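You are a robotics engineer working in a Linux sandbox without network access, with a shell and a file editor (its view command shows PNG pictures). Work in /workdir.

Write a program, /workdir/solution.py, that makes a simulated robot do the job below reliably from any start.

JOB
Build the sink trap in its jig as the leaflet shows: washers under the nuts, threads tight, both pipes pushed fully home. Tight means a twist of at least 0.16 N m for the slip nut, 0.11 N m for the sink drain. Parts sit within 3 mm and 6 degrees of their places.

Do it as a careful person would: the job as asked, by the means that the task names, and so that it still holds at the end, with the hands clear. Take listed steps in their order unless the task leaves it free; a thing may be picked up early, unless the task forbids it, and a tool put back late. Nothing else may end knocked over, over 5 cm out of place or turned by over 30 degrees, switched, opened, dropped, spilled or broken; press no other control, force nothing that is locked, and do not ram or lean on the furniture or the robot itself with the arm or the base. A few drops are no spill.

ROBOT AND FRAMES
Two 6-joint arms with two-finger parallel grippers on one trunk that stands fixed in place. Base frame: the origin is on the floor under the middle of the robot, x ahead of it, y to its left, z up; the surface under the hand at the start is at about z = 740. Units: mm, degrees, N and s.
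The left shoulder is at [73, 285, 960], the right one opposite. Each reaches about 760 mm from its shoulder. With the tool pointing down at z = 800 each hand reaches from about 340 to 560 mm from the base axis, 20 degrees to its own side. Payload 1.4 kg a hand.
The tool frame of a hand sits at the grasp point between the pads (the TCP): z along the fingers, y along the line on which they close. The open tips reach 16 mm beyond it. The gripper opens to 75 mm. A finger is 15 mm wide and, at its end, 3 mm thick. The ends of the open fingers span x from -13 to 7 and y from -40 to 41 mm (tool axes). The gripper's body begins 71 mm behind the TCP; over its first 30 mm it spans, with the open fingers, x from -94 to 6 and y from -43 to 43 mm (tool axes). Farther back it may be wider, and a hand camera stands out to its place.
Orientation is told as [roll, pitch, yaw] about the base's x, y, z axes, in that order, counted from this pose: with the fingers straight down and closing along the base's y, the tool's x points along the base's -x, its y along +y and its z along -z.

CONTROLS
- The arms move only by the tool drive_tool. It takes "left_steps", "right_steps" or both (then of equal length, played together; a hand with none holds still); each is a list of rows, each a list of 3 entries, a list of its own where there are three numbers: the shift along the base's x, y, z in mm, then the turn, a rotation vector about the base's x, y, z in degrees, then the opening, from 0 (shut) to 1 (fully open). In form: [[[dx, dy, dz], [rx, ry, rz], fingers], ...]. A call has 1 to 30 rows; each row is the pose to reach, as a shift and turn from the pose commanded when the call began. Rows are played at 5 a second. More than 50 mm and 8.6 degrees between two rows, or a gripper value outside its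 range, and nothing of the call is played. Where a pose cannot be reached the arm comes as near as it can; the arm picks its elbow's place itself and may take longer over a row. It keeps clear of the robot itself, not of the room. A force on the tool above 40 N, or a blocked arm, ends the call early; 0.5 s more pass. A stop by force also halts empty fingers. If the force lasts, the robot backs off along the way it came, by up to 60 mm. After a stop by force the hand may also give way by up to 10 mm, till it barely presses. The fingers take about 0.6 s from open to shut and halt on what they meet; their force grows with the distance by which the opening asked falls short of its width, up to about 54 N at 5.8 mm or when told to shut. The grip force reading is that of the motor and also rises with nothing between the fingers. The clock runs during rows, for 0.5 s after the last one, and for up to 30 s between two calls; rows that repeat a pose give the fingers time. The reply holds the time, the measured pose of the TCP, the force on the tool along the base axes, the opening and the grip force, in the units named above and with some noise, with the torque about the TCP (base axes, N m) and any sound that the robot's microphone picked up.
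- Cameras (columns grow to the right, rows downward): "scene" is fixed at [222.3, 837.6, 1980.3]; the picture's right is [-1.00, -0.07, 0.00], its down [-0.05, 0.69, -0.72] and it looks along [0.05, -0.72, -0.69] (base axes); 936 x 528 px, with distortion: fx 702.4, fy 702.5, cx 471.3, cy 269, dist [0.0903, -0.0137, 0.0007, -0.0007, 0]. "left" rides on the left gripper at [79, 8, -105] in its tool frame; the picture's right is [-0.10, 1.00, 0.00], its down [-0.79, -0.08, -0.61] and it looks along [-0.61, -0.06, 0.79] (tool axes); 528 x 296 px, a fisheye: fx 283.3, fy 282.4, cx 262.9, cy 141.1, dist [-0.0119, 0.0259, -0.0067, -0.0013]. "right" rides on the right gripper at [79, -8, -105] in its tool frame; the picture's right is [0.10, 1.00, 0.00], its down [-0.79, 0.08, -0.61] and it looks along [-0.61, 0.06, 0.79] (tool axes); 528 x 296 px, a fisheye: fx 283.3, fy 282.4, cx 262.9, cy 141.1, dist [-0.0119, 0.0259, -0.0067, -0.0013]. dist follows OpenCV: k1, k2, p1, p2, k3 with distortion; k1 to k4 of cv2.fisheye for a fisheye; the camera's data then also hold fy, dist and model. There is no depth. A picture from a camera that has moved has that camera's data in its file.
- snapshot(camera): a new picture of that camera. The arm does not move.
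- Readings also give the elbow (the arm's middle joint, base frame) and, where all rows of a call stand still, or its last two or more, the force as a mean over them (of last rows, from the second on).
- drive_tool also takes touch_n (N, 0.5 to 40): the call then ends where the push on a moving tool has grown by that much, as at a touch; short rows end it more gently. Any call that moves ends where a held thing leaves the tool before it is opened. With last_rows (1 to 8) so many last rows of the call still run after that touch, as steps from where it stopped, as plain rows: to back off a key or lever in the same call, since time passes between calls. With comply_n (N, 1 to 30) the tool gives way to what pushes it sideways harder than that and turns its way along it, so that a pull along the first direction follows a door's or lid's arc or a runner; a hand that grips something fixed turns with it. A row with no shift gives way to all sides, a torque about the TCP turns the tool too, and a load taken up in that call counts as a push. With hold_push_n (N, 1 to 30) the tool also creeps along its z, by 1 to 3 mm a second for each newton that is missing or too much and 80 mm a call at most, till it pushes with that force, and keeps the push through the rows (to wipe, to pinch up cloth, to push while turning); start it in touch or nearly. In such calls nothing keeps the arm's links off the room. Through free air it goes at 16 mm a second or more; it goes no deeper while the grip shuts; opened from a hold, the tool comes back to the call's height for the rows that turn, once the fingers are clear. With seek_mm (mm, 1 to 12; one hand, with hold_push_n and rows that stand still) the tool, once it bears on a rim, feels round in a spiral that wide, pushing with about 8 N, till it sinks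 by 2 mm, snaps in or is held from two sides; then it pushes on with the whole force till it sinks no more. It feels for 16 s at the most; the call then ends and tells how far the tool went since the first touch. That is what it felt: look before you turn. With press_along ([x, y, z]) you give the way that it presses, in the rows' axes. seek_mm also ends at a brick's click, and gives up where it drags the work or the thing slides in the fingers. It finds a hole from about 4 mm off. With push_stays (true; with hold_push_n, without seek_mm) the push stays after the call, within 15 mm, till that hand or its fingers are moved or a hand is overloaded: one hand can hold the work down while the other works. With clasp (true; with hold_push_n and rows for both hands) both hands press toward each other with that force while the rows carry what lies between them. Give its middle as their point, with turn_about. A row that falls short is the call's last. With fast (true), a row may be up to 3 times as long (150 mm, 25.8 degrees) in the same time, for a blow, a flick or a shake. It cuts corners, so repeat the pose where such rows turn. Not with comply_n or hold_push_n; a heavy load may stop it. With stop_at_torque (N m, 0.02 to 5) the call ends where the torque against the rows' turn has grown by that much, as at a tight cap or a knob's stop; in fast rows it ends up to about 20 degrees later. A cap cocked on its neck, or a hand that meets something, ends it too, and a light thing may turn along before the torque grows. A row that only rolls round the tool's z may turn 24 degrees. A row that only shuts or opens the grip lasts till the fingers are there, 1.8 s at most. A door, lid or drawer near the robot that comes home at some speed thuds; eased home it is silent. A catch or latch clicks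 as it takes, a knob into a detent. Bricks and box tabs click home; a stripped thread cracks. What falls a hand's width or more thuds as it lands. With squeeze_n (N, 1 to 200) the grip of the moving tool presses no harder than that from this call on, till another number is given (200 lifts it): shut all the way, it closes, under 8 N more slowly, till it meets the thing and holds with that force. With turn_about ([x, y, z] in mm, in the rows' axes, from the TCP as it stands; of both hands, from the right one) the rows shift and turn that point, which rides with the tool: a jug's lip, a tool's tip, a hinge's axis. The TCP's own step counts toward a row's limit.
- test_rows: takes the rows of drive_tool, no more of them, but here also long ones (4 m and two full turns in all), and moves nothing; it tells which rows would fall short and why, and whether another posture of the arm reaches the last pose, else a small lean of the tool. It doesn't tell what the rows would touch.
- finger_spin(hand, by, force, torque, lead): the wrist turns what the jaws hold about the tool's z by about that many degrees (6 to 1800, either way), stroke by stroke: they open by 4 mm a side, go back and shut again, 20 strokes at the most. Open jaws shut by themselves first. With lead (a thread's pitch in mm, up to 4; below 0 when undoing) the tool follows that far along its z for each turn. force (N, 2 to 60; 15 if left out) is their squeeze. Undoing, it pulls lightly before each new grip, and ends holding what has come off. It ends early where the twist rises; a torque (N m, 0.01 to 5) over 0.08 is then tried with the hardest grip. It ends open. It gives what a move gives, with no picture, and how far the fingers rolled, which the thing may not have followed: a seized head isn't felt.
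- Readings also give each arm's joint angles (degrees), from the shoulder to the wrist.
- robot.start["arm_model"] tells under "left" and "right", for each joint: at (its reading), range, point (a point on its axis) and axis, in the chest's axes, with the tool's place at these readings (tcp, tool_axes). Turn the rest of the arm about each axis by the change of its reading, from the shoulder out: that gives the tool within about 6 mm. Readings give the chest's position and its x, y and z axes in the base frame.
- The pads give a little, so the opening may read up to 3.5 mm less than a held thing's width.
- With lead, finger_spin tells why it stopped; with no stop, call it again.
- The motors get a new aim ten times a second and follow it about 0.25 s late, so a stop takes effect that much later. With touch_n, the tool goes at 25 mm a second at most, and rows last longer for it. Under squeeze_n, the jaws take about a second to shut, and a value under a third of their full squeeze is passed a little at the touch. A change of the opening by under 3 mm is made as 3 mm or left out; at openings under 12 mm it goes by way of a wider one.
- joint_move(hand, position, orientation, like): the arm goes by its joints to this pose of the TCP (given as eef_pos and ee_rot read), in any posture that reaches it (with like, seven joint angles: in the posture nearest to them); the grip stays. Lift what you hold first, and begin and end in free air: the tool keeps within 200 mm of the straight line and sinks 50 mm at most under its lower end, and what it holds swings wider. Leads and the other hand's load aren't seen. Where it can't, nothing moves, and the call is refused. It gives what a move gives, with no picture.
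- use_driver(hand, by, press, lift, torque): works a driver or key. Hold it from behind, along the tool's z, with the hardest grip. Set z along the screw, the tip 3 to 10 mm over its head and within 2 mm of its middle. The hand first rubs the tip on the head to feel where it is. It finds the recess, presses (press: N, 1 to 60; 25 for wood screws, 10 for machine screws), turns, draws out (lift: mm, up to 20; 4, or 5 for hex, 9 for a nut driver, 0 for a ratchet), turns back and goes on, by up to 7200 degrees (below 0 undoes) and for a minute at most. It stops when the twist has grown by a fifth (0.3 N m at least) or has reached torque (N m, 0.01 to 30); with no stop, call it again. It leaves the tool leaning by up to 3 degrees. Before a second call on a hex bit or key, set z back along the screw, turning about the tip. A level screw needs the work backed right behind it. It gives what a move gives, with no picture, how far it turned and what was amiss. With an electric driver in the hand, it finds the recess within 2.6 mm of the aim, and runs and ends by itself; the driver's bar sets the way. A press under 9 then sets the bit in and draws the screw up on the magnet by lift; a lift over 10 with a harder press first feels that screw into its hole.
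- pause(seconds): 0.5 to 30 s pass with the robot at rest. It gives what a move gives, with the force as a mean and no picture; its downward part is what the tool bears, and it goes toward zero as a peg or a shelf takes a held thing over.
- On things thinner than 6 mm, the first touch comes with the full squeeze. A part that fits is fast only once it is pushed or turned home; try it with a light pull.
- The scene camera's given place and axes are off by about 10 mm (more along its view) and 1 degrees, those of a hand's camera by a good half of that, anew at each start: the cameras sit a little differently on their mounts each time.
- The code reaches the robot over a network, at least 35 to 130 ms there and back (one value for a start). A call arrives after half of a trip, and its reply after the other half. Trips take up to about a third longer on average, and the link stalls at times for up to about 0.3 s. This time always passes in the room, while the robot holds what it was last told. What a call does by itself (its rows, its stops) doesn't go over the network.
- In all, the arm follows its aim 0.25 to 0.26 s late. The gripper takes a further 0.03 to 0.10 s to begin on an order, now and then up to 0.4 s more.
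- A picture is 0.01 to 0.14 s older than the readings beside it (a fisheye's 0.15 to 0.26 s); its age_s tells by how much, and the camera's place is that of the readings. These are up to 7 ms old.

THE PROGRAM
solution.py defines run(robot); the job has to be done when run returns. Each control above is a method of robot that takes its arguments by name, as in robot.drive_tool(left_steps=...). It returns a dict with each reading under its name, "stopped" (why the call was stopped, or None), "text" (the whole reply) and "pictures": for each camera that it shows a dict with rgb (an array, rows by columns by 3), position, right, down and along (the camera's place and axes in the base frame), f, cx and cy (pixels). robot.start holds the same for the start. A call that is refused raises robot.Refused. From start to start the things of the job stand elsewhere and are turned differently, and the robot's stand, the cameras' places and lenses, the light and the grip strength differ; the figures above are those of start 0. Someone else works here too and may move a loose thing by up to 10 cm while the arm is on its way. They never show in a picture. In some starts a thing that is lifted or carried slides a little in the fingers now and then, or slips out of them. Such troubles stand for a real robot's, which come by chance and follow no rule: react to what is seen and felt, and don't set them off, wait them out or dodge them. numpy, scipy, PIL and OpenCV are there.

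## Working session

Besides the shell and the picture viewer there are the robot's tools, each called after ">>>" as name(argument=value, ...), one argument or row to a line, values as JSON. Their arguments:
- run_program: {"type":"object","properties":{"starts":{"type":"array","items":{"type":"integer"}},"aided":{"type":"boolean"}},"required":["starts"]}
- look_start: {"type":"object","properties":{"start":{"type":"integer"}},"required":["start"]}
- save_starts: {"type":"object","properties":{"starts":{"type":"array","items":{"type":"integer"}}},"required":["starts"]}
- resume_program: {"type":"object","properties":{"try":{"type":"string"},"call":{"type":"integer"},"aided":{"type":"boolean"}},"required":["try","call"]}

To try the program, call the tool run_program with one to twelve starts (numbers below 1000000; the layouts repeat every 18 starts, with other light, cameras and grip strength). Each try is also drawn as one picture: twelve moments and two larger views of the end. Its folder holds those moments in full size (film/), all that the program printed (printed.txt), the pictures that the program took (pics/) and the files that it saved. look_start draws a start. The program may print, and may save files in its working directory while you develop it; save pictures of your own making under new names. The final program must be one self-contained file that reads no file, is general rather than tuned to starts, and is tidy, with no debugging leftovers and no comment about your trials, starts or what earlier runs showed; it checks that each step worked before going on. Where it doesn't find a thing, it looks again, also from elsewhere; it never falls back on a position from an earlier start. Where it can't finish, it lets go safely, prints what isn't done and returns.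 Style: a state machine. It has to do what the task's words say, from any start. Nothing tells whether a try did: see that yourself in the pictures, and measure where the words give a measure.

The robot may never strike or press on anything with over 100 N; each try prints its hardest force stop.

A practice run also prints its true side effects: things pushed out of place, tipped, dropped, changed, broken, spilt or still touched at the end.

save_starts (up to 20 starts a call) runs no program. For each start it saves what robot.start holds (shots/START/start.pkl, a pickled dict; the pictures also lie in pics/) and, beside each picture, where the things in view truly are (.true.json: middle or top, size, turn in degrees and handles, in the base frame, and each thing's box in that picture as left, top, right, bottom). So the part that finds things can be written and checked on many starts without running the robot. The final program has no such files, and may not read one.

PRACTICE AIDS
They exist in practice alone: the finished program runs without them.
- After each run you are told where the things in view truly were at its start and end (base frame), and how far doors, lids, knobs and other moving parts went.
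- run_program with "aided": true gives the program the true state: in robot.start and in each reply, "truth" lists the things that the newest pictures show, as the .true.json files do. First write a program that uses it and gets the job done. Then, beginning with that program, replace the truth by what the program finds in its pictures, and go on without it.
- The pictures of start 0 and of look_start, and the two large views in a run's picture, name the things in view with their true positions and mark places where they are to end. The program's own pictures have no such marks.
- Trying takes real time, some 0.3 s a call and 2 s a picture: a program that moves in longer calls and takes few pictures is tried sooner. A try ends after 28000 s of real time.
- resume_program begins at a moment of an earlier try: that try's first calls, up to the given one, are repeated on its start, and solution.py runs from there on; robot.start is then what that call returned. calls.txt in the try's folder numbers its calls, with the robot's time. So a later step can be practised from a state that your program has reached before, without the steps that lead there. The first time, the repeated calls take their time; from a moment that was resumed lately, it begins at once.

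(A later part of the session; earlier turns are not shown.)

```bash
cd /workdir; ls -la dev | tail -20; ls runs | tail -30; diff -rq src bak/src_067; ls -la bak/src_068 bak/src_067; cat dev/ck.py dev/core.py; df -h . ; free -g; nproc
```

```text
-rw-r--r-- 1 agent agent   486941 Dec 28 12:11 plan15.pkl
-rw-r--r-- 1 agent agent   488066 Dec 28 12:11 plan17.pkl
-rw-r--r-- 1 agent agent   489836 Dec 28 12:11 plan2.pkl
-rw-r--r-- 1 agent agent   490293 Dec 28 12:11 plan7.pkl
-rw-r--r-- 1 agent agent   488832 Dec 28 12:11 plan9.pkl
-rw-r--r-- 1 agent agent      726 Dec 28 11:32 rec.py
-rw-r--r-- 1 agent agent      256 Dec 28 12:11 reg.py
-rw-r--r-- 1 agent agent     2213 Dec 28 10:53 rob.py
-rwxr-xr-x 1 agent agent      298 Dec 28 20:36 sh.sh
-rw-r--r-- 1 agent agent      561 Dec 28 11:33 survey0.py
-rw-r--r-- 1 agent agent      898 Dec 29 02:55 t1.py
-rw-r--r-- 1 agent agent      796 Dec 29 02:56 t2.py
-rw-r--r-- 1 agent agent     3382 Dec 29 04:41 t_mock.py
-rw-r--r-- 1 agent agent     1843 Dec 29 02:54 t_path.py
-rw-r--r-- 1 agent agent      673 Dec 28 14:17 tap0.py
-rw-r--r-- 1 agent agent 18781524 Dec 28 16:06 thr.pkl
-rw-r--r-- 1 agent agent     1287 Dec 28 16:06 thr0.py
-rw-r--r-- 1 agent agent      353 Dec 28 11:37 truth.py
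-rw-r--r-- 1 agent agent    49884 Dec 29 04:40 v.png
-rw-r--r-- 1 agent agent      560 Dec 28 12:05 v1.py
066_start51
066_start52
066_start53
066_start54
066_start55
066_start56
067_start57
067_start58
067_start59
067_start60
067_start61
067_start62
067_start64
067_start65
067_start67
067_start72
067_start73
067_start74
068_start64
068_start65
068_start72
068_start76
068_start81
068_start82
068_start83
068_start84
068_start86
068_start87
068_start88
068_start89
Only in src: a_geom.py
Only in src: b_shapes.py
Only in src: c_vision.py
Only in src: d_hand.py
Only in src: e_kin.py
Only in src: f_arm.py
Only in src: g_models.py
Only in src: h_calibrate.py
Only in src: i_find.py
Only in src: j_space.py
Only in src: k_parts.py
Only in src: m_bench.py
Only in src: n_route.py
Only in src: o_gauge.py
Only in src: p_handle.py
Only in src: q_mate.py
Only in src: r_job.py
bak/src_067:
total 8
drwxr-xr-x  2 agent agent 4096 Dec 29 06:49 .
drwxr-xr-x 10 agent agent 4096 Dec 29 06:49 ..

bak/src_068:
total 8
drwxr-xr-x  2 agent agent 4096 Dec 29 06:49 .
drwxr-xr-x 10 agent agent 4096 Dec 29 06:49 ..
from core import *
import io,sys,core,traceback
SH={k:v for k,v in globals().items() if isinstance(v,Shape)}
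class P(pickle.Pickler):
    def persistent_id(s,o):
        if o is s.robot: return 'robot'
        if isinstance(o,Shape): return next((k for k,v in SH.items() if v is o),None)
class Gone: pass
class U(pickle.Unpickler):
    def find_class(s,m,n):
        try: return super().find_class(m,n)
        except AttributeError: return Gone
    def persistent_load(s,k): return s.robot if k=='robot' else SH[k]
def save(o,robot,name):
    with open(name,'wb') as f: p=P(f); p.robot=robot; p.dump(o)
def restore(name,robot=None):
    with open(name,'rb') as f: u=U(f); u.robot=robot; return u.load()
class Proxy:
    def __init__(s,robot,n=0): s.r,s.n,s.start,s.Refused,s.last,s.truth=robot,n,robot.start,robot.Refused,robot.start,None
    def __getattr__(s,k):
        def f(**a):
            s.n+=1; r=getattr(s.r,k)(**a)
            if k!='snapshot': s.last=r
            if r.get('truth'): s.truth=r['truth']
            if r.get('stopped'): log('STOPPED',k,r['stopped'])
            for key in r:
                if 'out of reach' in key: log('REACH',key,r[key])
                if 'sound' in key.lower() or 'heard' in key.lower(): log('SOUND',key,r[key])
            return r
        return f
R=[None]
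def log(*a):
    with open('log.txt','a') as f: print('%d'%(R[0].n if R[0] else 0),*[round(float(x),2) if isinstance(x,(float,np.floating)) else x for x in a],file=f)
def desc(m):
    if m.kind=='pass': return 'pass>%s z%d'%(m.arm.name[0],apply(m.grip,PAD)[2])
    return '%s %s z%d t%d j3=%d o%d'%(m.kind,m.arm.name[0],apply(m.grip,PAD)[2],angle_between(m.tool[:3,2],-UP),m.arm.links.joints(m.tool)[2],m.opening-m.width)+' above'*bool(m.from_above)
def n_gauge(g,pic,outs,poses,x):
    log('#gauge',g.arm.name[0],' '.join('%s %.2f/%d'%(t.name.split()[-1],s,o.count) for (t,s),o in zip(g.support.items(),outs)),'drift',x[:6].round(1),*[w for t,v in zip(g.doubts,x[6:].reshape(-1,6)) for w in (t.name.split()[-1],v.round(1))])
    os.makedirs('g',exist_ok=True); c=copy.copy(pic); c.arm=None
    with open('g/%d.pkl'%(R[0].n if R[0] else 0),'wb') as f: pickle.dump((c,[(t.name,T) for t,T in zip(g.support,poses)]),f)
    cv2.imwrite('g/%d.jpg'%(R[0].n if R[0] else 0),draw(pic,list(zip(outs,poses)),3,box=((263,120),300,230))[...,::-1])
def n_spotted(p,s,T,pic):
    log('  spotted',p.name,s,difference(p.pose@shift(p.shape.middle),T@shift(p.shape.middle)).round(1))
    os.makedirs('g',exist_ok=True); c=copy.copy(pic); c.arm=None; U=inv(pic.pose)@T
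    with open('g/%d.pkl'%R[0].n,'wb') as f: pickle.dump((c,[('before',inv(pic.pose)@p.pose),(p.name,U)]),f)
    cv2.imwrite('g/%d.jpg'%R[0].n,draw(pic,[(Outline(pic,p.shape,U),U)],3,box=((263,120),300,230))[...,::-1])
NOTES.update(gauge=n_gauge,reached=lambda a,left,d:log('  reached',left,d.round(1)),closed=lambda a,w:log('  closed',a.opening,w,R[0].last[a.name+'_grip_force']),
    spotted=n_spotted,plan=lambda p,ms:log('PLAN',p.name,' | '.join(map(desc,ms)) if ms else None),log=log)
def checkpoint(job,state):
    keep=job.bench.pictures; job.bench.pictures=keep if state=='take_stock' else []
    save((job,state),R[0],'ck_%d_%s.pkl'%(R[0].n,state)); job.bench.pictures=keep
def begin(robot,ck=None):
    """ck: (try, call)"""
    if ck is None or 'time' not in robot.start or robot.start['time']==0:
        R[0]=Proxy(robot); job=Job(R[0]); return job,job.survey
    R[0]=Proxy(robot,ck[1]); f=sorted(glob.glob('/workdir/runs/%s*/ck_%d_*.pkl'%ck),key=os.path.getmtime)[-1 if len(ck)<3 else ck[2]]
    job,state=restore(f,R[0]); refresh(job,robot); return job,getattr(job,state,None)
def machine(job,state,until=lambda job,state:False):
    while state:
        checkpoint(job,state.__name__); log('STATE',state.__name__,job.part.name if job.part else '','t=%.0f cpu=%.0f'%(R[0].last.get('time',0),time.process_time()))
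        if until(job,state.__name__): return state
        try: state=state()
        except Trouble as e: log('TROUBLE',e); return None
        except Exception: log('CRASH',traceback.format_exc(-3)); return None

def refresh(job,robot):
    """bring a checkpoint up to the present code"""
    b=job.bench; new=Job(Proxy(robot)); nb=new.bench
    for o,n in [(job,new),(b,nb)]+list(zip(b.arms,nb.arms)):
        for k,v in n.__dict__.items(): o.__dict__.setdefault(k,v)
    for o in b.parts:
        if 'pose' in o.__dict__: o.local=o.__dict__.pop('pose'); o.was=o.fitted; o.fitted=False
    for o in b.parts:
        if o.__dict__.pop('was',False): o.mark(True,o.local)
    m=dict(zip([nb.jig]+nb.parts,[b.jig]+b.parts))
    for o,n in zip(b.parts,nb.parts):
        for k,v in n.__dict__.items():
            if k not in ('pose','local','fitted') and not (k in KEEP and k in o.__dict__): o.__dict__[k]=m.get(v,v) if isinstance(v,Thing) else v
KEEP=('base','done','fast','last_seen','play')
def n_lag(a,slid):
    with open('lag.txt','a') as f: print(a.side,a.held.weight if a.held else -1,*a.q.round(2),*(a.way*slid),*(a.command-a.q).round(2),file=f)
NOTES.update(lag=n_lag)
def n_mate(m,what):
    a=m.arm; log('  ',what,'depth %.1f side %.1f tilt %.1f'%m.offset(),'F',a.force.round(0),'roll %.1f'%m.bench.parts[0].deviation()[4])
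NOTES.update(mate=n_mate,path=lambda a,p,room,slope:slope<.15 and log('  path',a.name,len(p),room,slope))
def fit_state(part):
    return as_nudge(inv(likeness(part,part.goal(),part.pose))@part.pose).round(1)

def wrench(a,point,way=0.):
    """force and torque that the tool exerts, from the leads"""
    J=a.links.jacobian(a.joints(),point); A=np.hstack([np.degrees(J[:3].T)/1000,J[3:].T])
    return np.linalg.solve(A,STIFFNESS*(a.command-a.q-a.balance(a.q)-way*a.band(a.q)))

def tru(part):
    """true centre, yaw, tilt of the nearest thing of this name; and the believed one"""
    key=part.name.split()[-1]; c=[t for t in (R[0].truth or []) if t['name'].split()[-1]==key]
    if not c: return 'unseen'
    ref=apply(part.goal(),part.shape.middle) if isinstance(part,Part) else part.middle
    t=min(c,key=lambda t:norm(np.array(t['centre'])-ref)); return '%s %s y%d t%d'%(key,' '.join('%d'%x for x in t['centre']),t['yaw'],t['tilt'])
def lead_read(a):
    r=R[0].last; J=a.links.jacobian(a.q,a.links.tool(a.q)[:3,3])
    return -(np.degrees(np.array(r[a.name+'_contact_force'])@J[:3])/1000+np.array(r[a.name+'_torque'])@J[3:])/STIFFNESS

NOTES.update(released=lambda m,s:log('  released',s,fit_state(m.part),tru(m.part)))
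def auto(robot,run):
    """the checkpoint of that run whose time is the robot's"""
    t=robot.start.get('time',0); best=None
    for d in glob.glob('/workdir/runs/%s*'%run):
        if not os.path.exists(d+'/calls.txt') or os.path.abspath(d)==os.getcwd(): continue
        for l in open(d+'/calls.txt'):
            w=l.split()
            if len(w)>2 and w[0].isdigit() and abs(float(w[1])-t)<.3 and glob.glob('%s/ck_%s_*'%(d,w[0])): best=(os.path.basename(d),int(w[0]))
    return best

class Halt(BaseException): pass
UNTIL=[None]
def n_state(job,state):
    name=state.__name__; checkpoint(job,name)
    log('STATE',name,job.part.name if job.part else '','t=%.0f cpu=%.0f'%(R[0].last.get('time',0),time.process_time()))
    if UNTIL[0] and UNTIL[0](job,name): raise Halt
def n_stock(b):
    log('STOCK',' '.join('%s:%s'%(p.name.split()[-1][:5],'?' if p.pose is None else '%d,%d,%d/%d'%(*p.middle,angle_between(p.pose[:3,2],UP))) for p in [b.board]+b.parts if not getattr(p,'fitted',0)))
NOTES.update(state=n_state,stock=n_stock,watched=lambda p,n:log('#watched',n,fit_state(p)),
    examined=lambda p:log('EXAMINED',p.name,'%.1f %.1f %.1f'%p.misfit(),'bend',fit_state(p.base if 0 else next(q for q in [p,getattr(p,'base',0),getattr(p.base,'base',0),getattr(getattr(p.base,'base',0),'base',0)] if q.name=='trap bend')),tru(p)))
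def drive(robot,ck=None,until=None,state=None,prepare=None):
    job,first=begin(robot,ck); UNTIL[0]=until
    if prepare: prepare(job)
    try: job.run(getattr(job,state) if state else first)
    except Halt: log('HALT')
    except Exception: log('CRASH',traceback.format_exc(-4))
    return job
import glob,os,pickle,json,time
for _f in sorted(glob.glob('/workdir/src/*.py')): exec(compile(open(_f).read(),_f,'exec'))
from lib import grid,show,zoom
np.set_printoptions(precision=2,suppress=True,linewidth=200)
def draw(pic,items,k=2,gain=1.,box=None,flip=True):
    """items: (outline, T) or (uv array, colour)"""
    im=cv2.resize(pic.rgb,None,fx=k,fy=k,interpolation=cv2.INTER_CUBIC)
    im=(255*np.clip(im/255.*gain,0,1)**.75).astype(np.uint8)
    for it in items:
        if isinstance(it[0],Outline):
            o,T=it
            if o.count<8: continue
            o.seek(T,2); e,w=o.errors(T,1.5); pts=zip(o.uv,[(0,255,0) if g else (255,0,0) for g in (abs(e)<1.2)&(w>.1)])
        else: pts=[(u,it[1]) for u in it[0]]
        for u,c in pts: cv2.circle(im,tuple(int(round(((a+.5)*k-.5)*16)) for a in u),14 if k>2 else 10,c,-1,cv2.LINE_AA,4)
    if box is not None:
        (cx,cy),w,h=box; x0=int(np.clip(cx-w/2,0,pic.width-w)); y0=int(np.clip(cy-h/2,0,pic.height-h)); im=im[y0*k:(y0+h)*k,x0*k:(x0+w)*k]
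    return np.ascontiguousarray(im[::-1,::-1]) if flip and pic.fisheye else im
from scipy.spatial import cKDTree
def refine_dims(make,D,views,free,its=4,prior=(20,20,20,5,5,5),reach=2.5,sd=2.,others=None,spacing=2.):
    """views: list of [pic,T]; T updated in place"""
    for it in range(its):
        sh=make(**D); sh2=[make(**{**D,k:D[k]+.1}) for k in free]
        H=np.eye(len(free))/sd**2; g=np.zeros(len(free)); sup=[]; es=[]
        for v in views:
            p,U=v[:2]; ot=v[2] if len(v)>2 else ()
            o=Outline(p,sh,U,ot,spacing=spacing)
            if o.count<10: continue
            x,_=fit(lambda x:[U@nudge(x)],[o],prior,(reach,2)); U=v[1]=U@nudge(x)
            o=Outline(p,sh,U,ot,spacing=spacing); sup.append(o.support(U)); o.seek(U,reach); e,w=o.errors(U,reach*.4); es.append(e[w>.3])
            eye=inv(U)[:3,3]; uv=p.project(apply(U,o.points))
            dn=lambda Q:np.sum((p.project(apply(U,Q))-uv)*o.normal,1)
            Jp=np.stack([dn(apply(nudge(1e-3*a),o.points))*1e3 for a in np.eye(6)],1); Jd=[]
            for s2 in sh2:
                Q,A=s2.edges(eye,.25); d,i=cKDTree(np.hstack([Q,A*3])).query(np.hstack([o.points,o.along*3]))
                dd=Q[i]-o.points; dd-=o.along*np.sum(dd*o.along,1)[:,None]
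                Jd.append(np.where(d<.6,dn(o.points+dd),0)/.1)
            Jd=np.stack(Jd,1); A=Jp.T@(Jp*w[:,None])+np.diag(1/np.square(prior)); B=Jp.T@(Jd*w[:,None]); K=np.linalg.solve(A,B)
            H+=Jd.T@(Jd*w[:,None])-B.T@K; g+=Jd.T@(e*w)-K.T@(Jp.T@(e*w))
        dx=-np.linalg.solve(H,g)
        for k,d in zip(free,dx): D[k]=round(float(D[k]+np.clip(d*1.3,-1,1)),2)
        print('support %.3f rms %.3f'%(np.mean(sup),np.concatenate(es).std()),{k:D[k] for k in free})
    print('sd',dict(zip(free,np.sqrt(np.diag(np.linalg.inv(H))).round(2).tolist())))
    return D
NOTES={}
def note(kind,*a):
    if kind in NOTES: NOTES[kind](*a)
Filesystem      Size  Used Avail Use% Mounted on
/dev/vda        252G  4.5G   77G   6% /
               total        used        free      shared  buff/cache   available
Mem:               3           0           3           0           0           3
Swap:              0           0           0
2
```

```bash
cd /workdir; cp src/* bak/src_068/; for d in runs/068_start65 runs/068_start89 runs/067_*; do echo $d; ls $d | head -8; done 2>&1 | head -80; cat dev/t_mock.py; cat dev/brief.sh dev/sh.sh
```

```text
runs/068_start65
g
runs/068_start89
g
runs/067_start57
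g
runs/067_start58
g
runs/067_start59
g
runs/067_start60
g
runs/067_start61
g
runs/067_start62
g
runs/067_start64
g
runs/067_start65
g
runs/067_start67
g
runs/067_start72
g
runs/067_start73
g
runs/067_start74
g
"""dry run against an ideal robot without pictures, to catch slips of the pen"""
from plan0 import *
import inspect as ins, core
class Ideal:
    class Refused(Exception): pass
    def __init__(s):
        s.start=Mock.start; s.t=0; s.strokes=0
    def attach(s,job): s.job=job; s.q={a.name:a.q.copy() for a in job.bench.arms}; s.w={'left':75,'right':75}; s.k={a.name:a.links for a in job.bench.arms}; s.true={n:q.copy() for n,q in s.q.items()}
    def reply(s):
        r=dict(stopped=None,time=s.t); names=[f.function for f in ins.stack(0)]
        for n,q in s.true.items():
            T=s.k[n].tool(q); r[n+'_eef_pos']=T[:3,3]; r[n+'_ee_rot']=Rotation.from_matrix((T@TOOL_DOWN)[:3,:3]).as_euler('xyz',degrees=True)
            r[n+'_joint angles']=np.insert(q,2,0); r[n+'_gripper_width']=s.w[n]; r[n+'_contact_force']=[0,0,0]; r[n+'_grip_force']=0
            r[n+'_torque']=[0,0,.4*('turn' in names and s.strokes>2)]
        if 'push' in names: r['heard']='snap'
        if 'turn' in names and 'grip' in names: s.strokes+=.5
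        if 'let_go' in names: s.strokes=0
        return r
    def joint_move(s,hand,position,orientation,like): s.q[hand]=np.delete(like,2); s.true[hand]=s.q[hand].copy(); return s.reply()
    def drive_tool(s,squeeze_n=None,**k):
        (key,rows),=k.items(); n=key[:-6]; assert len(rows)<=30; T0=s.k[n].tool(s.q[n]); prev=np.zeros(6); arm=next(a for a in s.job.bench.arms if a.name==n)
        fr={f.function:f.frame for f in ins.stack(0)}
        for d,r,f in rows:
            x=np.array(d+r); assert norm(x[:3]-prev[:3])<50 and norm(difference(displaced(T0,prev),displaced(T0,x))[3:])<8.6; prev=x
            s.q[n]=s.k[n].joints(displaced(T0,x)); s.t+=.2; c=s.q[n]-arm.balance(s.q[n]); b=arm.band(c)
            if 'push' not in fr and 'shake' not in fr: s.true[n]=np.clip(s.true[n],c-b,c+b)
        if 'shake' in fr: s.true[n]=arm.readings_for(arm.links.joints(fr['shake'].f_locals['goals'][-1]))
        if f>0: s.w[n]=75*f
        elif 'close_on' in fr: s.w[n]=fr['close_on'].f_locals['move'].width-1
        elif 'take_hold' in fr: s.w[n]=fr['take_hold'].f_locals['self'].width-1
        s.t+=.5
        return s.reply()
def look(g,touched=False):
    g.support={t:.9 for t in g.watched()}; g.in_view={t:100 for t in g.support}; p=g.target
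    if isinstance(p,Part) and p.fitted and 'let_go' in [f.function for f in ins.stack(0)]+['let_go']*(p.how!=SCREWED_ON and p.how!=PUSHED_IN): p.local=likeness(p,p.place,p.local)
    return g.support
Gauge.look=look; Bench.look=lambda s,a:None; Bench.judge=lambda s,t,g,*a,**k:(.9,g); Job.look_for_thread=lambda s:(setattr(s,'thread_known',True),s.plan)[1]
core.watch_flange=lambda b,f:(setattr(f,"local",f.place),True)[1]
NOTES['spotted']=lambda *a:None; NOTES['state']=lambda j,s:log('STATE',s.__name__,j.part.name if j.part else '')
for s in sys.argv[1:]:
    job=load(s); robot=Ideal(); robot.attach(job); R[0]=Proxy(robot); open('log.txt','w')
    for a in job.bench.arms: a.robot=R[0]
    t=time.time(); job.run(job.foresee); print(s,'sim %.0f cpu %.0f'%(robot.t,time.time()-t),R[0].n); os.system('grep TROUBLE log.txt')
    bend=job.bench.parts[0]
    for lean in ((1.5,-3,0),(1.5,.2,0)):
        bend.local=bend.place@about(bend.pivot,turn(np.array(lean,float))); r=job.bench.righting(); job.stand_upright(); print(r,'->',job.bench.righting())
    os.system('grep shove log.txt | tail -12')
#!/bin/bash
# usage: brief.sh run start [from-call] [to-call]
grep "TROUBLE\|EXAMINED\|STOPPED\|SOUND\|CRASH\|PLAN.*None\|HALT${X:+\|$X}" /workdir/runs/$1_start$2/log.txt | awk -v a=${3:-0} -v b=${4:-99999} '$1>=a && $1<=b' | sed 's/; the commanded pose.*//; s/drive_tool stopped in //; s/bend \[\([^]]*\)\]//; s/EXAMINED/EX/; s/TROUBLE/!!/; s/slip //g; s/  */ /g' | cut -c1-${W:-110}
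#!/bin/bash
# usage: sh.sh run start from to [exclude]
awk -v a=$3 -v b=$4 '$1>=a && $1<=b' /workdir/runs/$1_start$2/log.txt | grep -v "STATE plan\|STATE choose\|STATE handle\|reached${5:+\|$5}" | sed 's/depth //; s/; the commanded pose.*//; s/slip //g; s/ cpu=.*//; s/  */ /g' | cut -c1-${W:-150}
```

```bash
cd /workdir; find shots -type f | wc -l; ls shots | tr '\n' ' '; ls shots/17 shots/17/* | head; find runs -type f | wc -l; find runs -type f | head -5; ls dev | tr '\n' ' '; cat dev/plan0.py dev/t1.py dev/ed.py dev/gz.py; ls -la start0 start0/pics pics
```

```text
360
0 1 10 1000 1001 1002 1003 1004 1005 11 12 13 14 15 16 17 18 19 2 20 21 22 23 28 29 3 4 5 500006 500007 500008 500009 500010 500011 6 7 8 9 shots/17/start.pkl

shots/17:
pics
start.pkl

shots/17/pics:
000_left.json
000_left.png
000_left.true.json
6271
runs/015_start11/calls.txt
runs/015_start11/solution.py
runs/015_start11/printed.txt
runs/015_start11/film.png
runs/012_start10/calls.txt
__pycache__ a.txt arm1.py arm2.py b.txt brief.sh cache0.pkl cache1.pkl cache10.pkl cache11.pkl cache12.pkl cache13.pkl cache14.pkl cache15.pkl cache16.pkl cache17.pkl cache2.pkl cache3.pkl cache4.pkl cache5.pkl cache6.pkl cache7.pkl cache8.pkl cache9.pkl cal7.pkl cal7.py cal8.py cem0.py cem1.py ck.py col0.py core.py dim1.py ed.py exp.py find0.py find1.py fing.pkl fing0.py fing1.py g.py gz.py jig0.py jig1.py jig2.py jigT.pkl jigT2.pkl last.sh leaf0.py lib.py log.txt mem.py mkb.py ortho0.py ov.py ov0.png ov1.png ov2.png parts1.py plan0.py plan15.pkl plan17.pkl plan2.pkl plan7.pkl plan9.pkl rec.py reg.py rob.py sh.sh survey0.py t1.py t2.py t_mock.py t_path.py tap0.py thr.pkl thr0.py truth.py v.png v1.py from ck import *
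class Mock:
    Refused=KeyError
    start=pickle.load(open('/workdir/shots/0/start.pkl','rb'))
def fresh(old):
    job=Job(Mock()); b=job.bench
    def pose(t): return t.__dict__.get('pose',t.__dict__.get('local'))
    for n in ('jig','leaflet','board','pegs'): getattr(b,n).pose=pose(getattr(old,n))
    for p,o in zip(b.parts,old.parts): p.pose=pose(o)
    b.pegs.pose=b.board.pose@rot_z(0 if b.board.pose[:3,0]@b.jig.pose[:3,0]>0 else 180)
    b.bare_spots=old.bare_spots
    for a in b.arms: a.q=a.command=PARKED.copy()
    return job
def load(s):
    f=glob.glob(f'/workdir/runs/*_start{s}/ck_*_choose.pkl')
    if int(s)>17: return fresh(restore(min(f,key=lambda n:(-int(n.split('/')[3][:3]),int(n.split('_')[-2]))))[0].bench)
    return fresh(restore(f'plan{s}.pkl'))
def show(p,r,t): print('  %-11s %.1fs'%(p.name,time.time()-t),p.middle.round(0),' | '.join(desc(m) for m in r) if r else '**** NONE')
def plan_all(job,quiet=False):
    b=job.bench; t=time.time(); job.foresee(); print('  in the way',[p.name for p in job.in_the_way],'%.1fs'%(time.time()-t),'jig',b.jig.middle.round(0))
    for p in job.in_the_way:
        if p is b.parts[0]: continue
        t=time.time(); r=find_route(b,p,True); show(p,r,t)
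        if r: p.pose=r[-1].tool@inv(r[-1].grip); print('      ->',p.middle.round(0))
    for p in b.parts:
        t=time.time(); r=find_route(b,p)
        if not(quiet and r): show(p,r,t)
        p.mark(True,p.goal()); p.done=True
if __name__=='__main__':
  for s in sys.argv[1:]: print(s); plan_all(load(s),int(s)>17)
from ck import *
np.set_printoptions(suppress=True,precision=0,linewidth=200)
NOTES.clear()
def fresh(f):
    job,st=restore(f); b=job.bench
    for o,n in zip(b.parts,make_parts(b.jig)):
        for k in ('grips','widths','grip_costs'): setattr(o,k,getattr(n,k))
    return job,b
if __name__=='__main__':
  job,b=fresh('/workdir/runs/066_start46/ck_1099_plan.pkl'); print(' | '.join(map(desc,find_route(b,job.part))))
  for f in sorted(glob.glob('/workdir/runs/066_start4[578]/ck_*_handle.pkl')+glob.glob('/workdir/runs/066_start54/ck_*_handle.pkl')):
    job,st=restore(f)
    if job.move.kind=='pass':
        old=job.move.tool[:3,3]; job,b=fresh(f); t=time.time(); r=find_route(b,job.part,job.aside)
        print(f[-24:-11],job.part.name,old,'%.1f'%b.peril(old),'->',r and r[0].tool[:3,3],r and '%.1f'%b.peril(r[0].tool[:3,3]),r and ' | '.join(map(desc,r)),'%.0fs'%(time.time()-t),flush=True)
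def sub(f,*pairs):
    p='/workdir/src/'+f if '/' not in f else f; s=open(p).read()
    for a,b in zip(pairs[::2],pairs[1::2]):
        assert s.count(a)==1,(f,s.count(a),a[:70])
        s=s.replace(a,b)
    open(p,'w').write(s)
"""zoom on the joint: gz.py RUN n...; overlays the saved poses"""
from ck import *
d=glob.glob(f'/workdir/runs/{sys.argv[1]}*')[0]; ims=[]
SHP={'jig':JIG,'trap bend':BEND,'slip washer':WASHER,'slip nut':NUT,'tailpiece':TAILPIECE,'wall arm':WALL_ARM,'wall flange':FLANGE,'gasket':GASKET,'sink drain':DRAIN,'strainer':STRAINER}
W,H,K=[int(v) for v in os.environ.get('Z','150,110,3').split(',')]
for n in sys.argv[2:]:
    pic,poses=pickle.load(open(f'{d}/g/{n}.pkl','rb')); placed=[(SHP[k],T) for k,T in poses if k in SHP]
    items=[(Outline(pic,*one,[o for o in placed if o is not one],spacing=5),one[1]) for one in placed] if not os.environ.get('RAW') else []
    uv=pic.project(apply(placed[-1][1],[0,0,float(os.environ.get('AT',0))]))
    im=draw(pic,items,K,box=(uv,W,H))[...,::-1].copy(); cv2.putText(im,n,(5,22),0,.7,(0,255,255),2); ims.append(im)
cv2.imwrite('/workdir/dev/v.png',grid(ims,min(len(ims),2 if len(ims) in (2,4) else 3)))
pics:
total 8
drwxr-xr-x 2 agent agent 4096 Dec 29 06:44 .
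drwxr-xr-x 9 agent agent 4096 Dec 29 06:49 ..

start0:
total 12
drwxr-xr-x 3 agent agent 4096 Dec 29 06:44 .
drwxr-xr-x 9 agent agent 4096 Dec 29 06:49 ..
drwxr-xr-x 2 agent agent 4096 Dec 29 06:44 pics

start0/pics:
total 1336
drwxr-xr-x 2 agent agent   4096 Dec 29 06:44 .
drwxr-xr-x 3 agent agent   4096 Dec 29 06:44 ..
-rw-r--r-- 1 agent agent    270 Jan  1  1970 000_left.json
-rw-r--r-- 1 agent agent 280115 Jan  1  1970 000_left.png
-rw-r--r-- 1 agent agent    272 Jan  1  1970 000_right.json
-rw-r--r-- 1 agent agent 230353 Jan  1  1970 000_right.png
-rw-r--r-- 1 agent agent    276 Jan  1  1970 000_scene.json
-rw-r--r-- 1 agent agent 829421 Jan  1  1970 000_scene.png
```

```bash
cd /workdir/src; cat a_geom.py b_shapes.py c_vision.py
```

```text
import collections
import contextlib
import copy
import functools
import heapq
import itertools

import cv2
import numpy as np
from scipy.optimize import least_squares
from scipy.spatial import ConvexHull
from scipy.spatial.distance import cdist
from scipy.spatial.transform import Rotation

cv2.setNumThreads(1)

# ---------------------------------------------------------------- geometry
# Lengths are mm, angles degrees, poses 4 x 4 matrices (or stacks of them).

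TABLE_Z = 740.0
UP = np.array([0.0, 0.0, 1.0])
IDENTITY = np.eye(4)


def unit(v):
    v = np.asarray(v, float)
    return v / (np.linalg.norm(v, axis=-1, keepdims=True) + 1e-12)


def norm(v):
    return float(np.linalg.norm(v))


def wrap(angle):
    return (angle + 180.0) % 360.0 - 180.0


def heading(v):
    return float(np.degrees(np.arctan2(v[1], v[0])))


def angle_between(a, b):
    return float(np.degrees(np.arccos(np.clip(unit(a) @ unit(b), -1, 1))))


def identities(shape):
    T = np.empty(shape + (4, 4))
    T[...] = IDENTITY
    return T


def shift(x, y=None, z=None):
    v = np.asarray(x if y is None else (x, y, z), float)
    T = identities(v.shape[:-1])
    T[..., :3, 3] = v
    return T


def axis_turn(i, j, angle):
    angle = np.radians(angle)
    T = identities(np.shape(angle))
    T[..., i, i] = T[..., j, j] = np.cos(angle)
    T[..., j, i] = np.sin(angle)
    T[..., i, j] = -T[..., j, i]
    return T


def rot_x(angle):
    return axis_turn(1, 2, angle)


def rot_y(angle):
    return axis_turn(2, 0, angle)


def rot_z(angle):
    return axis_turn(0, 1, angle)


def turn(vector):
    T = np.eye(4)
    T[:3, :3] = cv2.Rodrigues(np.radians(np.asarray(vector, float)))[0]
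    return T


def turn_vector(T):
    return Rotation.from_matrix(T[:3, :3]).as_rotvec(degrees=True)


def nudge(v):
    """Pose from a shift (first three numbers) and a rotation vector (last three)."""
    T = turn(v[3:6])
    T[:3, 3] = v[:3]
    return T


def as_nudge(T):
    """Inverse of nudge, for turns well under 90 degrees."""
    v = (T[..., [2, 0, 1], [1, 2, 0]] - T[..., [1, 2, 0], [2, 0, 1]]) / 2
    sine = np.sqrt(np.sum(v * v, -1)) + 1e-12
    angle = np.degrees(np.arctan2(sine, (T[..., 0, 0] + T[..., 1, 1] + T[..., 2, 2] - 1) / 2))
    return np.concatenate([T[..., :3, 3], v * (angle / sine)[..., None]], -1)


def inv(T):
    back = identities(T.shape[:-2])
    back[..., :3, :3] = T[..., :3, :3].swapaxes(-1, -2)
    back[..., :3, 3:] = -back[..., :3, :3] @ T[..., :3, 3:]
    return back


def apply(T, points):
    """Points moved by one pose, or a list of points moved by each pose of a stack."""
    return np.asarray(points, float) @ T[..., :3, :3].swapaxes(-1, -2) + (T[:3, 3] if T.ndim == 2 else T[..., None, :3, 3])


def about(point, T):
    """The turn T carried out about a point."""
    return shift(point) @ T @ shift(-np.asarray(point, float))


def swing(a, b):
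    """The least turn that takes direction a to direction b."""
    axis = np.cross(unit(a), unit(b))
    if norm(axis) < 1e-9:
        axis = np.cross(a, [1.0, 0.1, 0.0])
    return turn(unit(axis) * angle_between(a, b))


def difference(A, B):
    """Shift and rotation vector, in base axes, that lead from pose A to pose B."""
    return np.concatenate([B[:3, 3] - A[:3, 3], turn_vector(B @ inv(A))])


def displaced(T, v):
    moved = turn(v[3:6]) @ T
    moved[:3, 3] = T[:3, 3] + v[:3]
    return moved


def blend(A, B, share):
    return displaced(A, difference(A, B) * share)


def spun(pose, like):
    """A pose turned about its own z till it is as much like another as it can be."""
    M = inv(pose) @ like
    return pose @ rot_z(np.degrees(np.arctan2(M[1, 0] - M[0, 1], M[0, 0] + M[1, 1])))


# ---------------------------------------------------------------- solids
# A solid gives signed distances, points spread over its surface, and the edges that a camera
# at `eye` could see, as points with their tangents, all in its own frame.

def line_edge(a, b, step):
    a, b = np.array(a, float), np.array(b, float)
    n = max(1, int(round(norm(b - a) / step)))
    return a + (b - a) * ((np.arange(n) + 0.5) / n)[:, None], np.tile(unit(b - a), (n, 1))


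def circle_edge(radius, z, step):
    a = np.linspace(0, 2 * np.pi, max(12, int(2 * np.pi * radius / step)), endpoint=False)
    c, s = np.cos(a), np.sin(a)
    return np.stack([radius * c, radius * s, z + 0 * a], 1), np.stack([-s, c, 0 * a], 1)


def join_edges(edges):
    edges = list(edges) + [(np.zeros((0, 3)), np.zeros((0, 3)))]
    return np.concatenate([e[0] for e in edges]), np.concatenate([e[1] for e in edges])


class Box:
    def __init__(self, low, high):
        low, high = np.minimum(low, high), np.maximum(low, high)
        self.middle, self.half = (low + high) / 2, (high - low) / 2

    def distance(self, P):
        d = np.abs(P - self.middle) - self.half
        x, y, z = d[..., 0], d[..., 1], d[..., 2]
        outside = np.sqrt(np.maximum(x, 0) ** 2 + np.maximum(y, 0) ** 2 + np.maximum(z, 0) ** 2)
        return outside + np.minimum(np.maximum(np.maximum(x, y), z), 0)

    def surface(self, step):
        sides = [np.linspace(-h, h, int(2 * h / step) + 2) for h in self.half]
        P = np.stack(np.meshgrid(*sides), -1).reshape(-1, 3)
        return self.middle + P[(np.abs(P) == self.half).any(1)]

    def edges(self, eye, step):
        return join_edges([])


class Balls:
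    """Rows of x, y, z and radius; only good as an obstacle."""

    def __init__(self, balls):
        self.balls = balls

    def distance(self, P):
        return (cdist(P.reshape(-1, 3), self.balls[:, :3]) - self.balls[:, 3]).min(1).reshape(P.shape[:-1])


class Lines:
    """Straight edges without a body of their own."""

    def __init__(self, *polylines):
        self.pairs = [(a, b) for line in polylines for a, b in zip(line, line[1:])]

    def distance(self, P):
        return 1e3

    def surface(self, step):
        return np.zeros((0, 3))

    def edges(self, eye, step):
        return join_edges(line_edge(a, b, step) for a, b in self.pairs)


class Turned:
    """A solid of revolution about z; the profile runs anticlockwise in (r, z)."""
    CELL, RIM = 0.1, 12.0

    def __init__(self, profile, rings):
        self.profile, self.rings = np.array(profile, float), rings
        self.low = np.array([0.0, self.profile[:, 1].min() - self.RIM])
        self.high = self.profile.max(0) + self.RIM
        width, height = ((self.high - self.low) / self.CELL).astype(int) + 1
        whole = self.profile.copy()
        whole[whole[:, 0] == 0, 0] = -1
        mask = np.zeros((height, width), np.uint8)
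        cv2.fillPoly(mask, [np.round((whole - self.low) / self.CELL).astype(np.int32)], 1)
        self.field = self.CELL * (cv2.distanceTransform(1 - mask, cv2.DIST_L2, 5)
                                  - cv2.distanceTransform(mask, cv2.DIST_L2, 5))

    def distance(self, P):
        r, z = np.hypot(P[..., 0], P[..., 1]), P[..., 2]
        rc, zc = np.minimum(r, self.high[0] - self.CELL), np.clip(z, self.low[1], self.high[1] - self.CELL)
        d = self.field[((zc - self.low[1]) / self.CELL + 0.5).astype(int), (rc / self.CELL + 0.5).astype(int)]
        return d + np.hypot(r - rc, z - zc)

    def surface(self, step):
        rings = [np.linspace(a, b, int(norm(b - a) / step) + 1, endpoint=False)
                 for a, b in zip(self.profile, np.roll(self.profile, -1, 0))]
        return np.vstack([circle_edge(r, z, step)[0] for r, z in np.vstack(rings)])

    def edges(self, eye, step):
        edges = [circle_edge(r, z, step) for r, z in self.rings]
        away, facing = np.hypot(eye[0], eye[1]) + 1e-9, np.arctan2(eye[1], eye[0])
        for (r0, z0), (r1, z1) in zip(self.profile, np.roll(self.profile, -1, 0)):
            if z1 - z0 < 1.0:
                continue
            cosine = (r0 - (r1 - r0) / (z1 - z0) * (z0 - eye[2])) / away
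            if abs(cosine) < 1:
                for a in (facing - np.arccos(cosine), facing + np.arccos(cosine)):
                    c, s = np.cos(a), np.sin(a)
                    edges.append(line_edge((r0 * c, r0 * s, z0), (r1 * c, r1 * s, z1), step))
        return join_edges(edges)


class Elbow:
    """A piece of tube bent about z, from angle 0 to `sweep`."""

    def __init__(self, bend, radius, sweep):
        self.bend, self.radius, self.sweep = bend, radius, np.radians(sweep)

    def distance(self, P):
        x, y = P[..., 0], P[..., 1]
        beyond = np.maximum(-y, y * np.cos(self.sweep) - x * np.sin(self.sweep))
        return np.maximum(np.hypot(np.hypot(x, y) - self.bend, P[..., 2]) - self.radius, beyond)

    def surface(self, step):
        section = apply(shift(self.bend, 0, 0) @ rot_x(90), circle_edge(self.radius, 0, step)[0])
        angles = np.linspace(0, np.degrees(self.sweep), int((self.bend + self.radius) * self.sweep / step) + 2)
        return apply(rot_z(angles), section).reshape(-1, 3)

    def edges(self, eye, step):
        n = max(4, int(self.bend * self.sweep / step))
        a = (np.arange(n + 1) + 0.5) * self.sweep / (n + 1)
        out = np.stack([np.cos(a), np.sin(a), 0 * a], 1)
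        u, v = out @ eye - self.bend, eye[2]
        cosine = self.radius / np.hypot(u, v)
        edges = []
        for side in (-1, 1):
            b = np.arctan2(v, u) + side * np.arccos(np.minimum(cosine, 1))
            P = out * (self.bend + self.radius * np.cos(b))[:, None] + UP * (self.radius * np.sin(b))[:, None]
            smooth = (cosine < 0.8) & (np.linalg.norm(np.gradient(P, axis=0), axis=1) < 2.5 * step)
            edges.append((P[smooth], unit(np.gradient(P, axis=0))[smooth]))
        return join_edges(edges)


class Shape:
    """Solids, each at its pose, within a bounding ball. hue is its colour, if that tells it from all else."""

    def __init__(self, solids, middle, radius, grain=0.8, hue=None):
        self.solids = [s if isinstance(s, tuple) else (s, None) for s in solids]
        self.middle, self.radius, self.grain, self.hue = np.array(middle, float), radius, grain, hue
        self.surfaces = {}

    def distance(self, P):
        d = np.full(P.shape[:-1], 1e3)
        for solid, T in self.solids:
            d = np.minimum(d, solid.distance(P if T is None else apply(inv(T), P)))
        return d

    def surface(self, step):
        if step not in self.surfaces:
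            P = np.vstack([solid.surface(step) if T is None else apply(T, solid.surface(step)) for solid, T in self.solids])
            outermost = np.argsort(-np.linalg.norm(P - self.middle, axis=1))
            self.surfaces[step] = P[outermost[np.unique(np.round(P[outermost] / step), axis=0, return_index=True)[1]]]
        return self.surfaces[step]

    def edges(self, eye, step):
        edges = []
        for solid, T in self.solids:
            if T is None:
                edges.append(solid.edges(eye, step))
            else:
                P, along = solid.edges(apply(inv(T), eye), step)
                edges.append((apply(T, P), along @ T[:3, :3].T))
        return join_edges(edges)

    def hides(self, P, eye, margin=-0.25):
        """Which of the points this shape hides from the eye."""
        ray, length = unit(eye - P), np.linalg.norm(eye - P, axis=1)
        nearest = np.einsum('ij,ij->i', self.middle - P, ray)
        chord = self.radius ** 2 - (np.sum((self.middle - P) ** 2, 1) - nearest ** 2)
        half = np.sqrt(np.maximum(chord, 0))
        t, end = np.maximum(nearest - half, 0.6), np.minimum(nearest + half, length)
        hidden = np.zeros(len(P), bool)
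        live = np.flatnonzero((chord > 0) & (t < end))
        strides = np.arange(6) * self.grain
        while len(live):
            d = self.distance(P[live, None] + ray[live, None] * (t[live, None] + strides)[..., None])
            hidden[live] = d.min(1) < margin
            t[live] += strides[-1] + np.maximum(d[:, -1] - margin, self.grain)
            live = live[~hidden[live] & (t[live] < end[live])]
        return hidden


# ---------------------------------------------------------------- pictures and model fitting

class Picture:
    """One camera picture with its lens model and edge gradients."""

    def __init__(self, data):
        self.rgb = np.asarray(data['rgb'])
        self.height, self.width = self.rgb.shape[:2]
        self.focal = np.array([data['f'], data.get('fy', data['f'])], float)
        self.centre = np.array([data['cx'], data['cy']], float)
        self.dist = np.array(data.get('dist', np.zeros(5)), float)
        self.fisheye = data.get('model') == 'fisheye'
        u, _, vt = np.linalg.svd(np.array([data['right'], data['down'], data['along']], float).T)
        self.told = shift(data['position'])
        self.told[:3, :3] = u @ vt
        self.pose = self.told
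        self.free = np.zeros((self.height, self.width), bool)
        self.free[2:-2, 2:-2] = True

    def project(self, X):
        """Pixels of points given in the camera's frame."""
        k = self.dist
        if self.fisheye:
            r = np.hypot(X[..., 0], X[..., 1]) + 1e-9
            t = np.minimum(np.arctan2(r, X[..., 2]), 1.3)
            s = t * t
            scale = t * (1 + s * (k[0] + s * (k[1] + s * (k[2] + s * k[3])))) / r
            return X[..., :2] * scale[..., None] * self.focal + self.centre
        depth = np.maximum(X[..., 2], 0.4 * np.hypot(X[..., 0], X[..., 1]) + 1e-6)
        x, y = X[..., 0] / depth, X[..., 1] / depth
        s = x * x + y * y
        g = 1 + s * (k[0] + s * (k[1] + s * k[4]))
        return np.stack([x * g + 2 * k[2] * x * y + k[3] * (s + 2 * x * x),
                         y * g + k[2] * (s + 2 * y * y) + 2 * k[3] * x * y], -1) * self.focal + self.centre

    def pixels(self, P):
        return self.project(apply(inv(self.pose), P))

    def rays(self, uv):
        """Directions, in the camera's frame, through pixels."""
        uv = np.asarray(uv, float)
        K = np.array([[self.focal[0], 0, self.centre[0]], [0, self.focal[1], self.centre[1]], [0, 0, 1]])
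        undistort = cv2.fisheye.undistortPoints if self.fisheye else cv2.undistortPoints
        n = undistort(uv.reshape(-1, 1, 2), K, self.dist).reshape(uv.shape)
        return unit(np.concatenate([n, np.ones(n.shape[:-1] + (1,))], -1))

    def on_level(self, uv, z):
        ray = self.rays(uv) @ self.pose[:3, :3].T
        return self.pose[:3, 3] + ray * ((z - self.pose[2, 3]) / np.minimum(ray[..., 2], -0.02))[..., None]

    def shows(self, uv):
        i = np.round(uv).astype(int)
        return self.free[np.clip(i[..., 1], 0, self.height - 1), np.clip(i[..., 0], 0, self.width - 1)]

    def paint(self, image, corners, value):
        """Fill the place of a flat face, given in the camera's frame, in an image of this picture's size."""
        rim = np.linspace(corners, np.roll(corners, -1, 0), 7).swapaxes(0, 1).reshape(-1, 3)
        cv2.fillPoly(image, [np.round(self.project(rim)).astype(np.int32)], value)

    @functools.lru_cache(maxsize=8)
    def gradients(self):
        """Slopes of brightness and of two colour contrasts, and the local brightness to scale them by."""
        rgb = self.rgb.astype(np.float32)
        grey = rgb.mean(2)
        colour = np.dstack([rgb[..., 0] - rgb[..., 1], 0.6 * (rgb[..., 2] - rgb[..., :2].mean(2))])
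        layers = np.dstack([cv2.GaussianBlur(grey, (0, 0), 0.6), 1.6 * cv2.GaussianBlur(colour, (0, 0), 0.9)])
        return (cv2.Scharr(layers, -1, 1, 0) / 32, cv2.Scharr(layers, -1, 0, 1) / 32,
                cv2.GaussianBlur(grey, (0, 0), 4) + 0.3 * float(np.median(grey)) + 5)

    @functools.lru_cache(maxsize=2)
    def ridges(self):
        """For eight directions of the normal, how near each pixel is to a clear edge (0 to 1)."""
        gx, gy, level = self.gradients()
        pixels, maps = plane_grid(np.arange(self.width), np.arange(self.height), 0)[..., :2], []
        for c, s in np.float32(rot_z(22.5 * np.arange(8))[:, :2, 0]):
            edge = np.sqrt(np.maximum(np.sum((gx * c + gy * s) ** 2 - 2 * (gy * c - gx * s) ** 2, -1), 0))
            peak = edge >= np.maximum(sample(edge, pixels + (c, s)), sample(edge, pixels - (c, s)))
            ridge = peak * np.clip((edge / level - 0.012) / 0.08, 0, 1) ** 0.7
            maps.append(np.max([share * cv2.dilate(ridge, cv2.getStructuringElement(cv2.MORPH_ELLIPSE, (size, size)))
                                for size, share in ((1, 1.0), (3, 0.7), (5, 0.35), (7, 0.15))], 0))
        return np.where(self.free, np.array(maps), np.float32(0.25))

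    @functools.lru_cache(maxsize=4)
    def close_to(self, hue):
        return cv2.dilate((self.hues == hue).astype(np.float32), cv2.getStructuringElement(cv2.MORPH_ELLIPSE, (5, 5)))

    def edge_strength(self, uv, normal):
        """How strong an edge with these normals is at pixels uv (points by samples by 2)."""
        gx, gy, level = (sample(layer, uv) for layer in self.gradients())
        nx, ny = normal[:, 0, None, None], normal[:, 1, None, None]
        across, along = np.sum((gx * nx + gy * ny) ** 2, -1), np.sum((gy * nx - gx * ny) ** 2, -1)
        return np.sqrt(np.maximum(across - 2 * along, 0)), level


def plane_grid(xs, ys, z):
    x, y = np.meshgrid(xs, ys)
    return np.stack([x, y, np.full(x.shape, float(z))], -1)


def sample(image, uv):
    uv = uv.astype(np.float32)
    return cv2.remap(image, uv[..., 0], uv[..., 1], cv2.INTER_LINEAR, borderMode=cv2.BORDER_REPLICATE)


class Outline:
    """The visible edges of a shape in one picture, to be matched with the picture's edges."""
    FAINT, CLEAR = 0.012, 0.05

    def __init__(self, picture, shape, T, others=(), spacing=3.0, mask=True):
        """T is the shape's pose in the camera's frame; others are (shape, pose in that frame)."""
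        self.picture, self.hue = picture, shape.hue
        eye = inv(T)[:3, 3]
        P, along = shape.edges(eye, spacing * norm(eye - shape.middle) / picture.focal[0])
        uv = picture.project(apply(T, P))
        inside = np.all((uv > 2) & (uv < [picture.width - 3, picture.height - 3]), 1)
        self.masked = mask
        length = np.linalg.norm(np.cross(along, unit(eye - P)), axis=1)
        evenly = np.diff(np.floor(np.cumsum(np.minimum(1.2 * length, 1))), prepend=0) > 0
        keep = (picture.shows(uv) if mask else inside) & (length > 0.2) & evenly
        P, along = P[keep], along[keep]
        keep = ~shape.hides(P, eye)
        P, along = P[keep], along[keep]
        for other, U in others:
            keep = ~other.hides(apply(inv(U) @ T, P), inv(U)[:3, 3])
            P, along = P[keep], along[keep]
        self.points, self.along, self.count = P, along, len(P)

    def projected(self, T):
        uv = self.picture.project(apply(T, self.points))
        d = unit(self.picture.project(apply(T, self.points + 0.1 * self.along)) - uv)
        return uv, np.stack([d[:, 1], -d[:, 0]], 1)

    def match_at(self, T, offsets):
        """Mean edge match (0 to 1) of the outline when shifted by each of the pixel offsets."""
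        uv, normal = self.projected(T)
        every = max(1, self.count // 150)
        uv, normal = uv[::every, None] + offsets, normal[::every]
        strength, level = self.picture.edge_strength(uv, normal)
        match = np.clip((strength / level - 0.5 * self.FAINT) / self.CLEAR, 0, 1) ** 0.7
        return (np.where(self.picture.shows(uv), match, 0.15) if self.masked else match).mean(0)

    def search(self, T, doubt, chance):
        """The nudge of the shape, within about the covariance `doubt`, that best lays the outline on edges."""
        picture, every = self.picture, max(1, self.count // 80)
        P, normal = self.points[::every], self.projected(T)[1][::every]
        ridges = picture.ridges() * (1.0 if self.hue is None else picture.close_to(self.hue))
        direction = np.round(np.degrees(np.arctan2(normal[:, 1], normal[:, 0])) / 22.5).astype(int) % 8
        motions = np.array([np.tile(e, (len(P), 1)) for e in np.eye(3)] + [np.radians(np.cross(e, P)) for e in np.eye(3)]) @ T[:3, :3].T
        X, prior = apply(T, P), np.linalg.inv(doubt)
        J = np.sum((picture.project(X + 0.01 * motions) - picture.project(X)) * normal, -1) * 100
        nudges = chance.multivariate_normal(np.zeros(6), 2 * doubt, 4000)
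        for blur in (3.0, 1.6, 1.0, 0.6, 0.0):
            u, v = np.moveaxis(np.round(picture.project(X + np.tensordot(nudges, motions, 1))).astype(int), -1, 0)
            match = ridges[direction, v.clip(0, picture.height - 1), u.clip(0, picture.width - 1)].mean(1)
            best = nudges[np.argsort(0.005 * np.sum(nudges @ prior * nudges, 1) - match)[:int(10 + 30 * blur)]]
            if blur:
                scatter = np.linalg.inv((2 + 4 / blur) * prior + 3 * J @ J.T / (len(P) * blur ** 2))
                nudges = np.vstack([best, chance.choice(best, 1200) + chance.multivariate_normal(np.zeros(6), scatter, 1200)])
        return best[0]

    def seek(self, T, reach):
        """Find up to three picture edges near each outline point."""
        self.uv, self.normal = self.projected(T)
        steps = np.arange(-reach - 0.5, reach + 0.75, 0.5)
        spots = self.uv[:, None] + self.normal[:, None] * steps[:, None]
        side = np.stack([-self.normal[:, 1], self.normal[:, 0]], 1)[:, None]
        s, level = self.picture.edge_strength(spots, self.normal)
        s = (s + sum(self.picture.edge_strength(spots + k * side, self.normal)[0] for k in (-1.2, 1.2))) / 3
        a, b, c = s[:, :-2], s[:, 1:-1], s[:, 2:]
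        peak = np.where((b > a) & (b >= c), b / level[:, 1:-1], 0)
        if self.masked:
            peak *= self.picture.shows(spots[:, 1:-1])
        if self.hue is not None:
            peak *= sample(self.picture.close_to(self.hue), spots[:, 1:-1])
        place = steps[1:-1] + 0.25 * (c - a) / np.maximum(2 * b - a - c, 1e-6)
        best = np.argsort(-peak, 1)[:, :3]
        peak, self.found = np.take_along_axis(peak, best, 1), np.take_along_axis(place, best, 1)
        self.worth = np.clip((peak - self.FAINT) / self.CLEAR, 0, 1) ** 0.7 * (0.4 + 0.6 * peak / (peak[:, :1] + 1e-9))

    def errors(self, T, scale):
        """Distance of each point from its best edge, and the weight of that match."""
        moved = np.sum((self.picture.project(apply(T, self.points)) - self.uv) * self.normal, 1)
        error = moved[:, None] - self.found
        weight = self.worth / (1 + (error / scale) ** 2) ** 2
        best = np.argmax(weight, 1)[:, None]
        return np.take_along_axis(error, best, 1)[:, 0], np.take_along_axis(weight, best, 1)[:, 0]

    def equations(self, T, scale):
        """Normal equations for a nudge of the shape in its own frame."""
        error, weight = self.errors(T, scale)
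        X = apply(T, self.points)
        uv = self.picture.project(X)
        slope = np.stack([np.sum((self.picture.project(X + 0.01 * e) - uv) * self.normal, 1) for e in np.eye(3)], 1)
        slope = 100 * slope @ T[:3, :3]
        J = np.hstack([slope, np.radians(np.cross(self.points, slope))])
        weight = weight / (1.3 * max(scale, 1.0)) ** 2
        return J.T @ (J * weight[:, None]), J.T @ (error * weight)

    def support(self, T):
        """Share of the outline that lies on picture edges."""
        if self.count < 8:
            return 0.0
        self.seek(T, 2)
        error, weight = self.errors(T, 1.5)
        return float(np.mean((np.abs(error) < 1.2) & (weight > 0.1)))


def linearised(poses_of, x):
    """The poses for the numbers x, and how each pose is nudged by each number."""
    poses = np.array(poses_of(x))
    return poses, np.stack([1e3 * as_nudge(inv(poses) @ np.array(poses_of(x + 1e-3 * e))) for e in np.eye(len(x))], -1)


def sought(poses_of, outlines, doubt, x, chance):
    """Numbers near x, within the covariance `doubt`, found by a wide search for each outline that is not None."""
    change = np.zeros(len(x))
    for outline, T, chain in zip(outlines, *linearised(poses_of, x)):
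        if outline is not None and outline.count >= 20:
            own = chain @ doubt @ chain.T + 1e-4 * np.eye(6)
            change += doubt @ chain.T @ np.linalg.solve(own, outline.search(T, own, chance) - chain @ change)
    return x + change


def fit(poses_of, outlines, spread, stages, x=None):
    """Find the numbers x, expected within `spread` of zero, for which poses_of(x) lays the outlines on the edges.

    Returns x and its information matrix.
    """
    prior = np.diag(1.0 / np.square(spread)) if np.ndim(spread) == 1 else spread
    x = np.zeros(len(prior)) if x is None else np.array(x, float)
    H = prior
    for reach in stages:
        poses, chains = linearised(poses_of, x)
        used = [i for i, outline in enumerate(outlines) if outline.count >= 8]
        for i in used:
            outlines[i].seek(poses[i], reach)
        for scale in (0.7 * reach, 0.5 * reach, 0.4 * reach):
            H, g = prior.copy(), prior @ x
            for i in used:
                A, b = outlines[i].equations(poses[i], scale)
                H += chains[i].T @ A @ chains[i]
                g += chains[i].T @ b
            x = x - np.linalg.solve(H, g)
            poses = poses_of(x)
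    return x, H


def pixel_offsets(radius, step):
    line = np.arange(-int(radius / step), int(radius / step) + 1) * step
    offsets = np.stack(np.meshgrid(line, line), -1).reshape(-1, 2).astype(float)
    return offsets[np.hypot(*offsets.T) <= radius + 1e-6]


def slid(outline, T, radius, count=1):
    """The best poses, best first, that result from sliding the outline over the picture by up to `radius` pixels."""
    offsets = pixel_offsets(radius, 1.5)
    match = outline.match_at(T, offsets) * (1 - 0.2 * (np.hypot(*offsets.T) / radius) ** 2)
    middle = outline.picture.project(apply(T, outline.points.mean(0)))
    poses = []
    for _ in range(count):
        best = offsets[np.argmax(match)]
        match[np.hypot(*(offsets - best).T) < 5] = -1
        poses.append(swing(*outline.picture.rays(np.array([middle, middle + best]))) @ T)
    return poses
```

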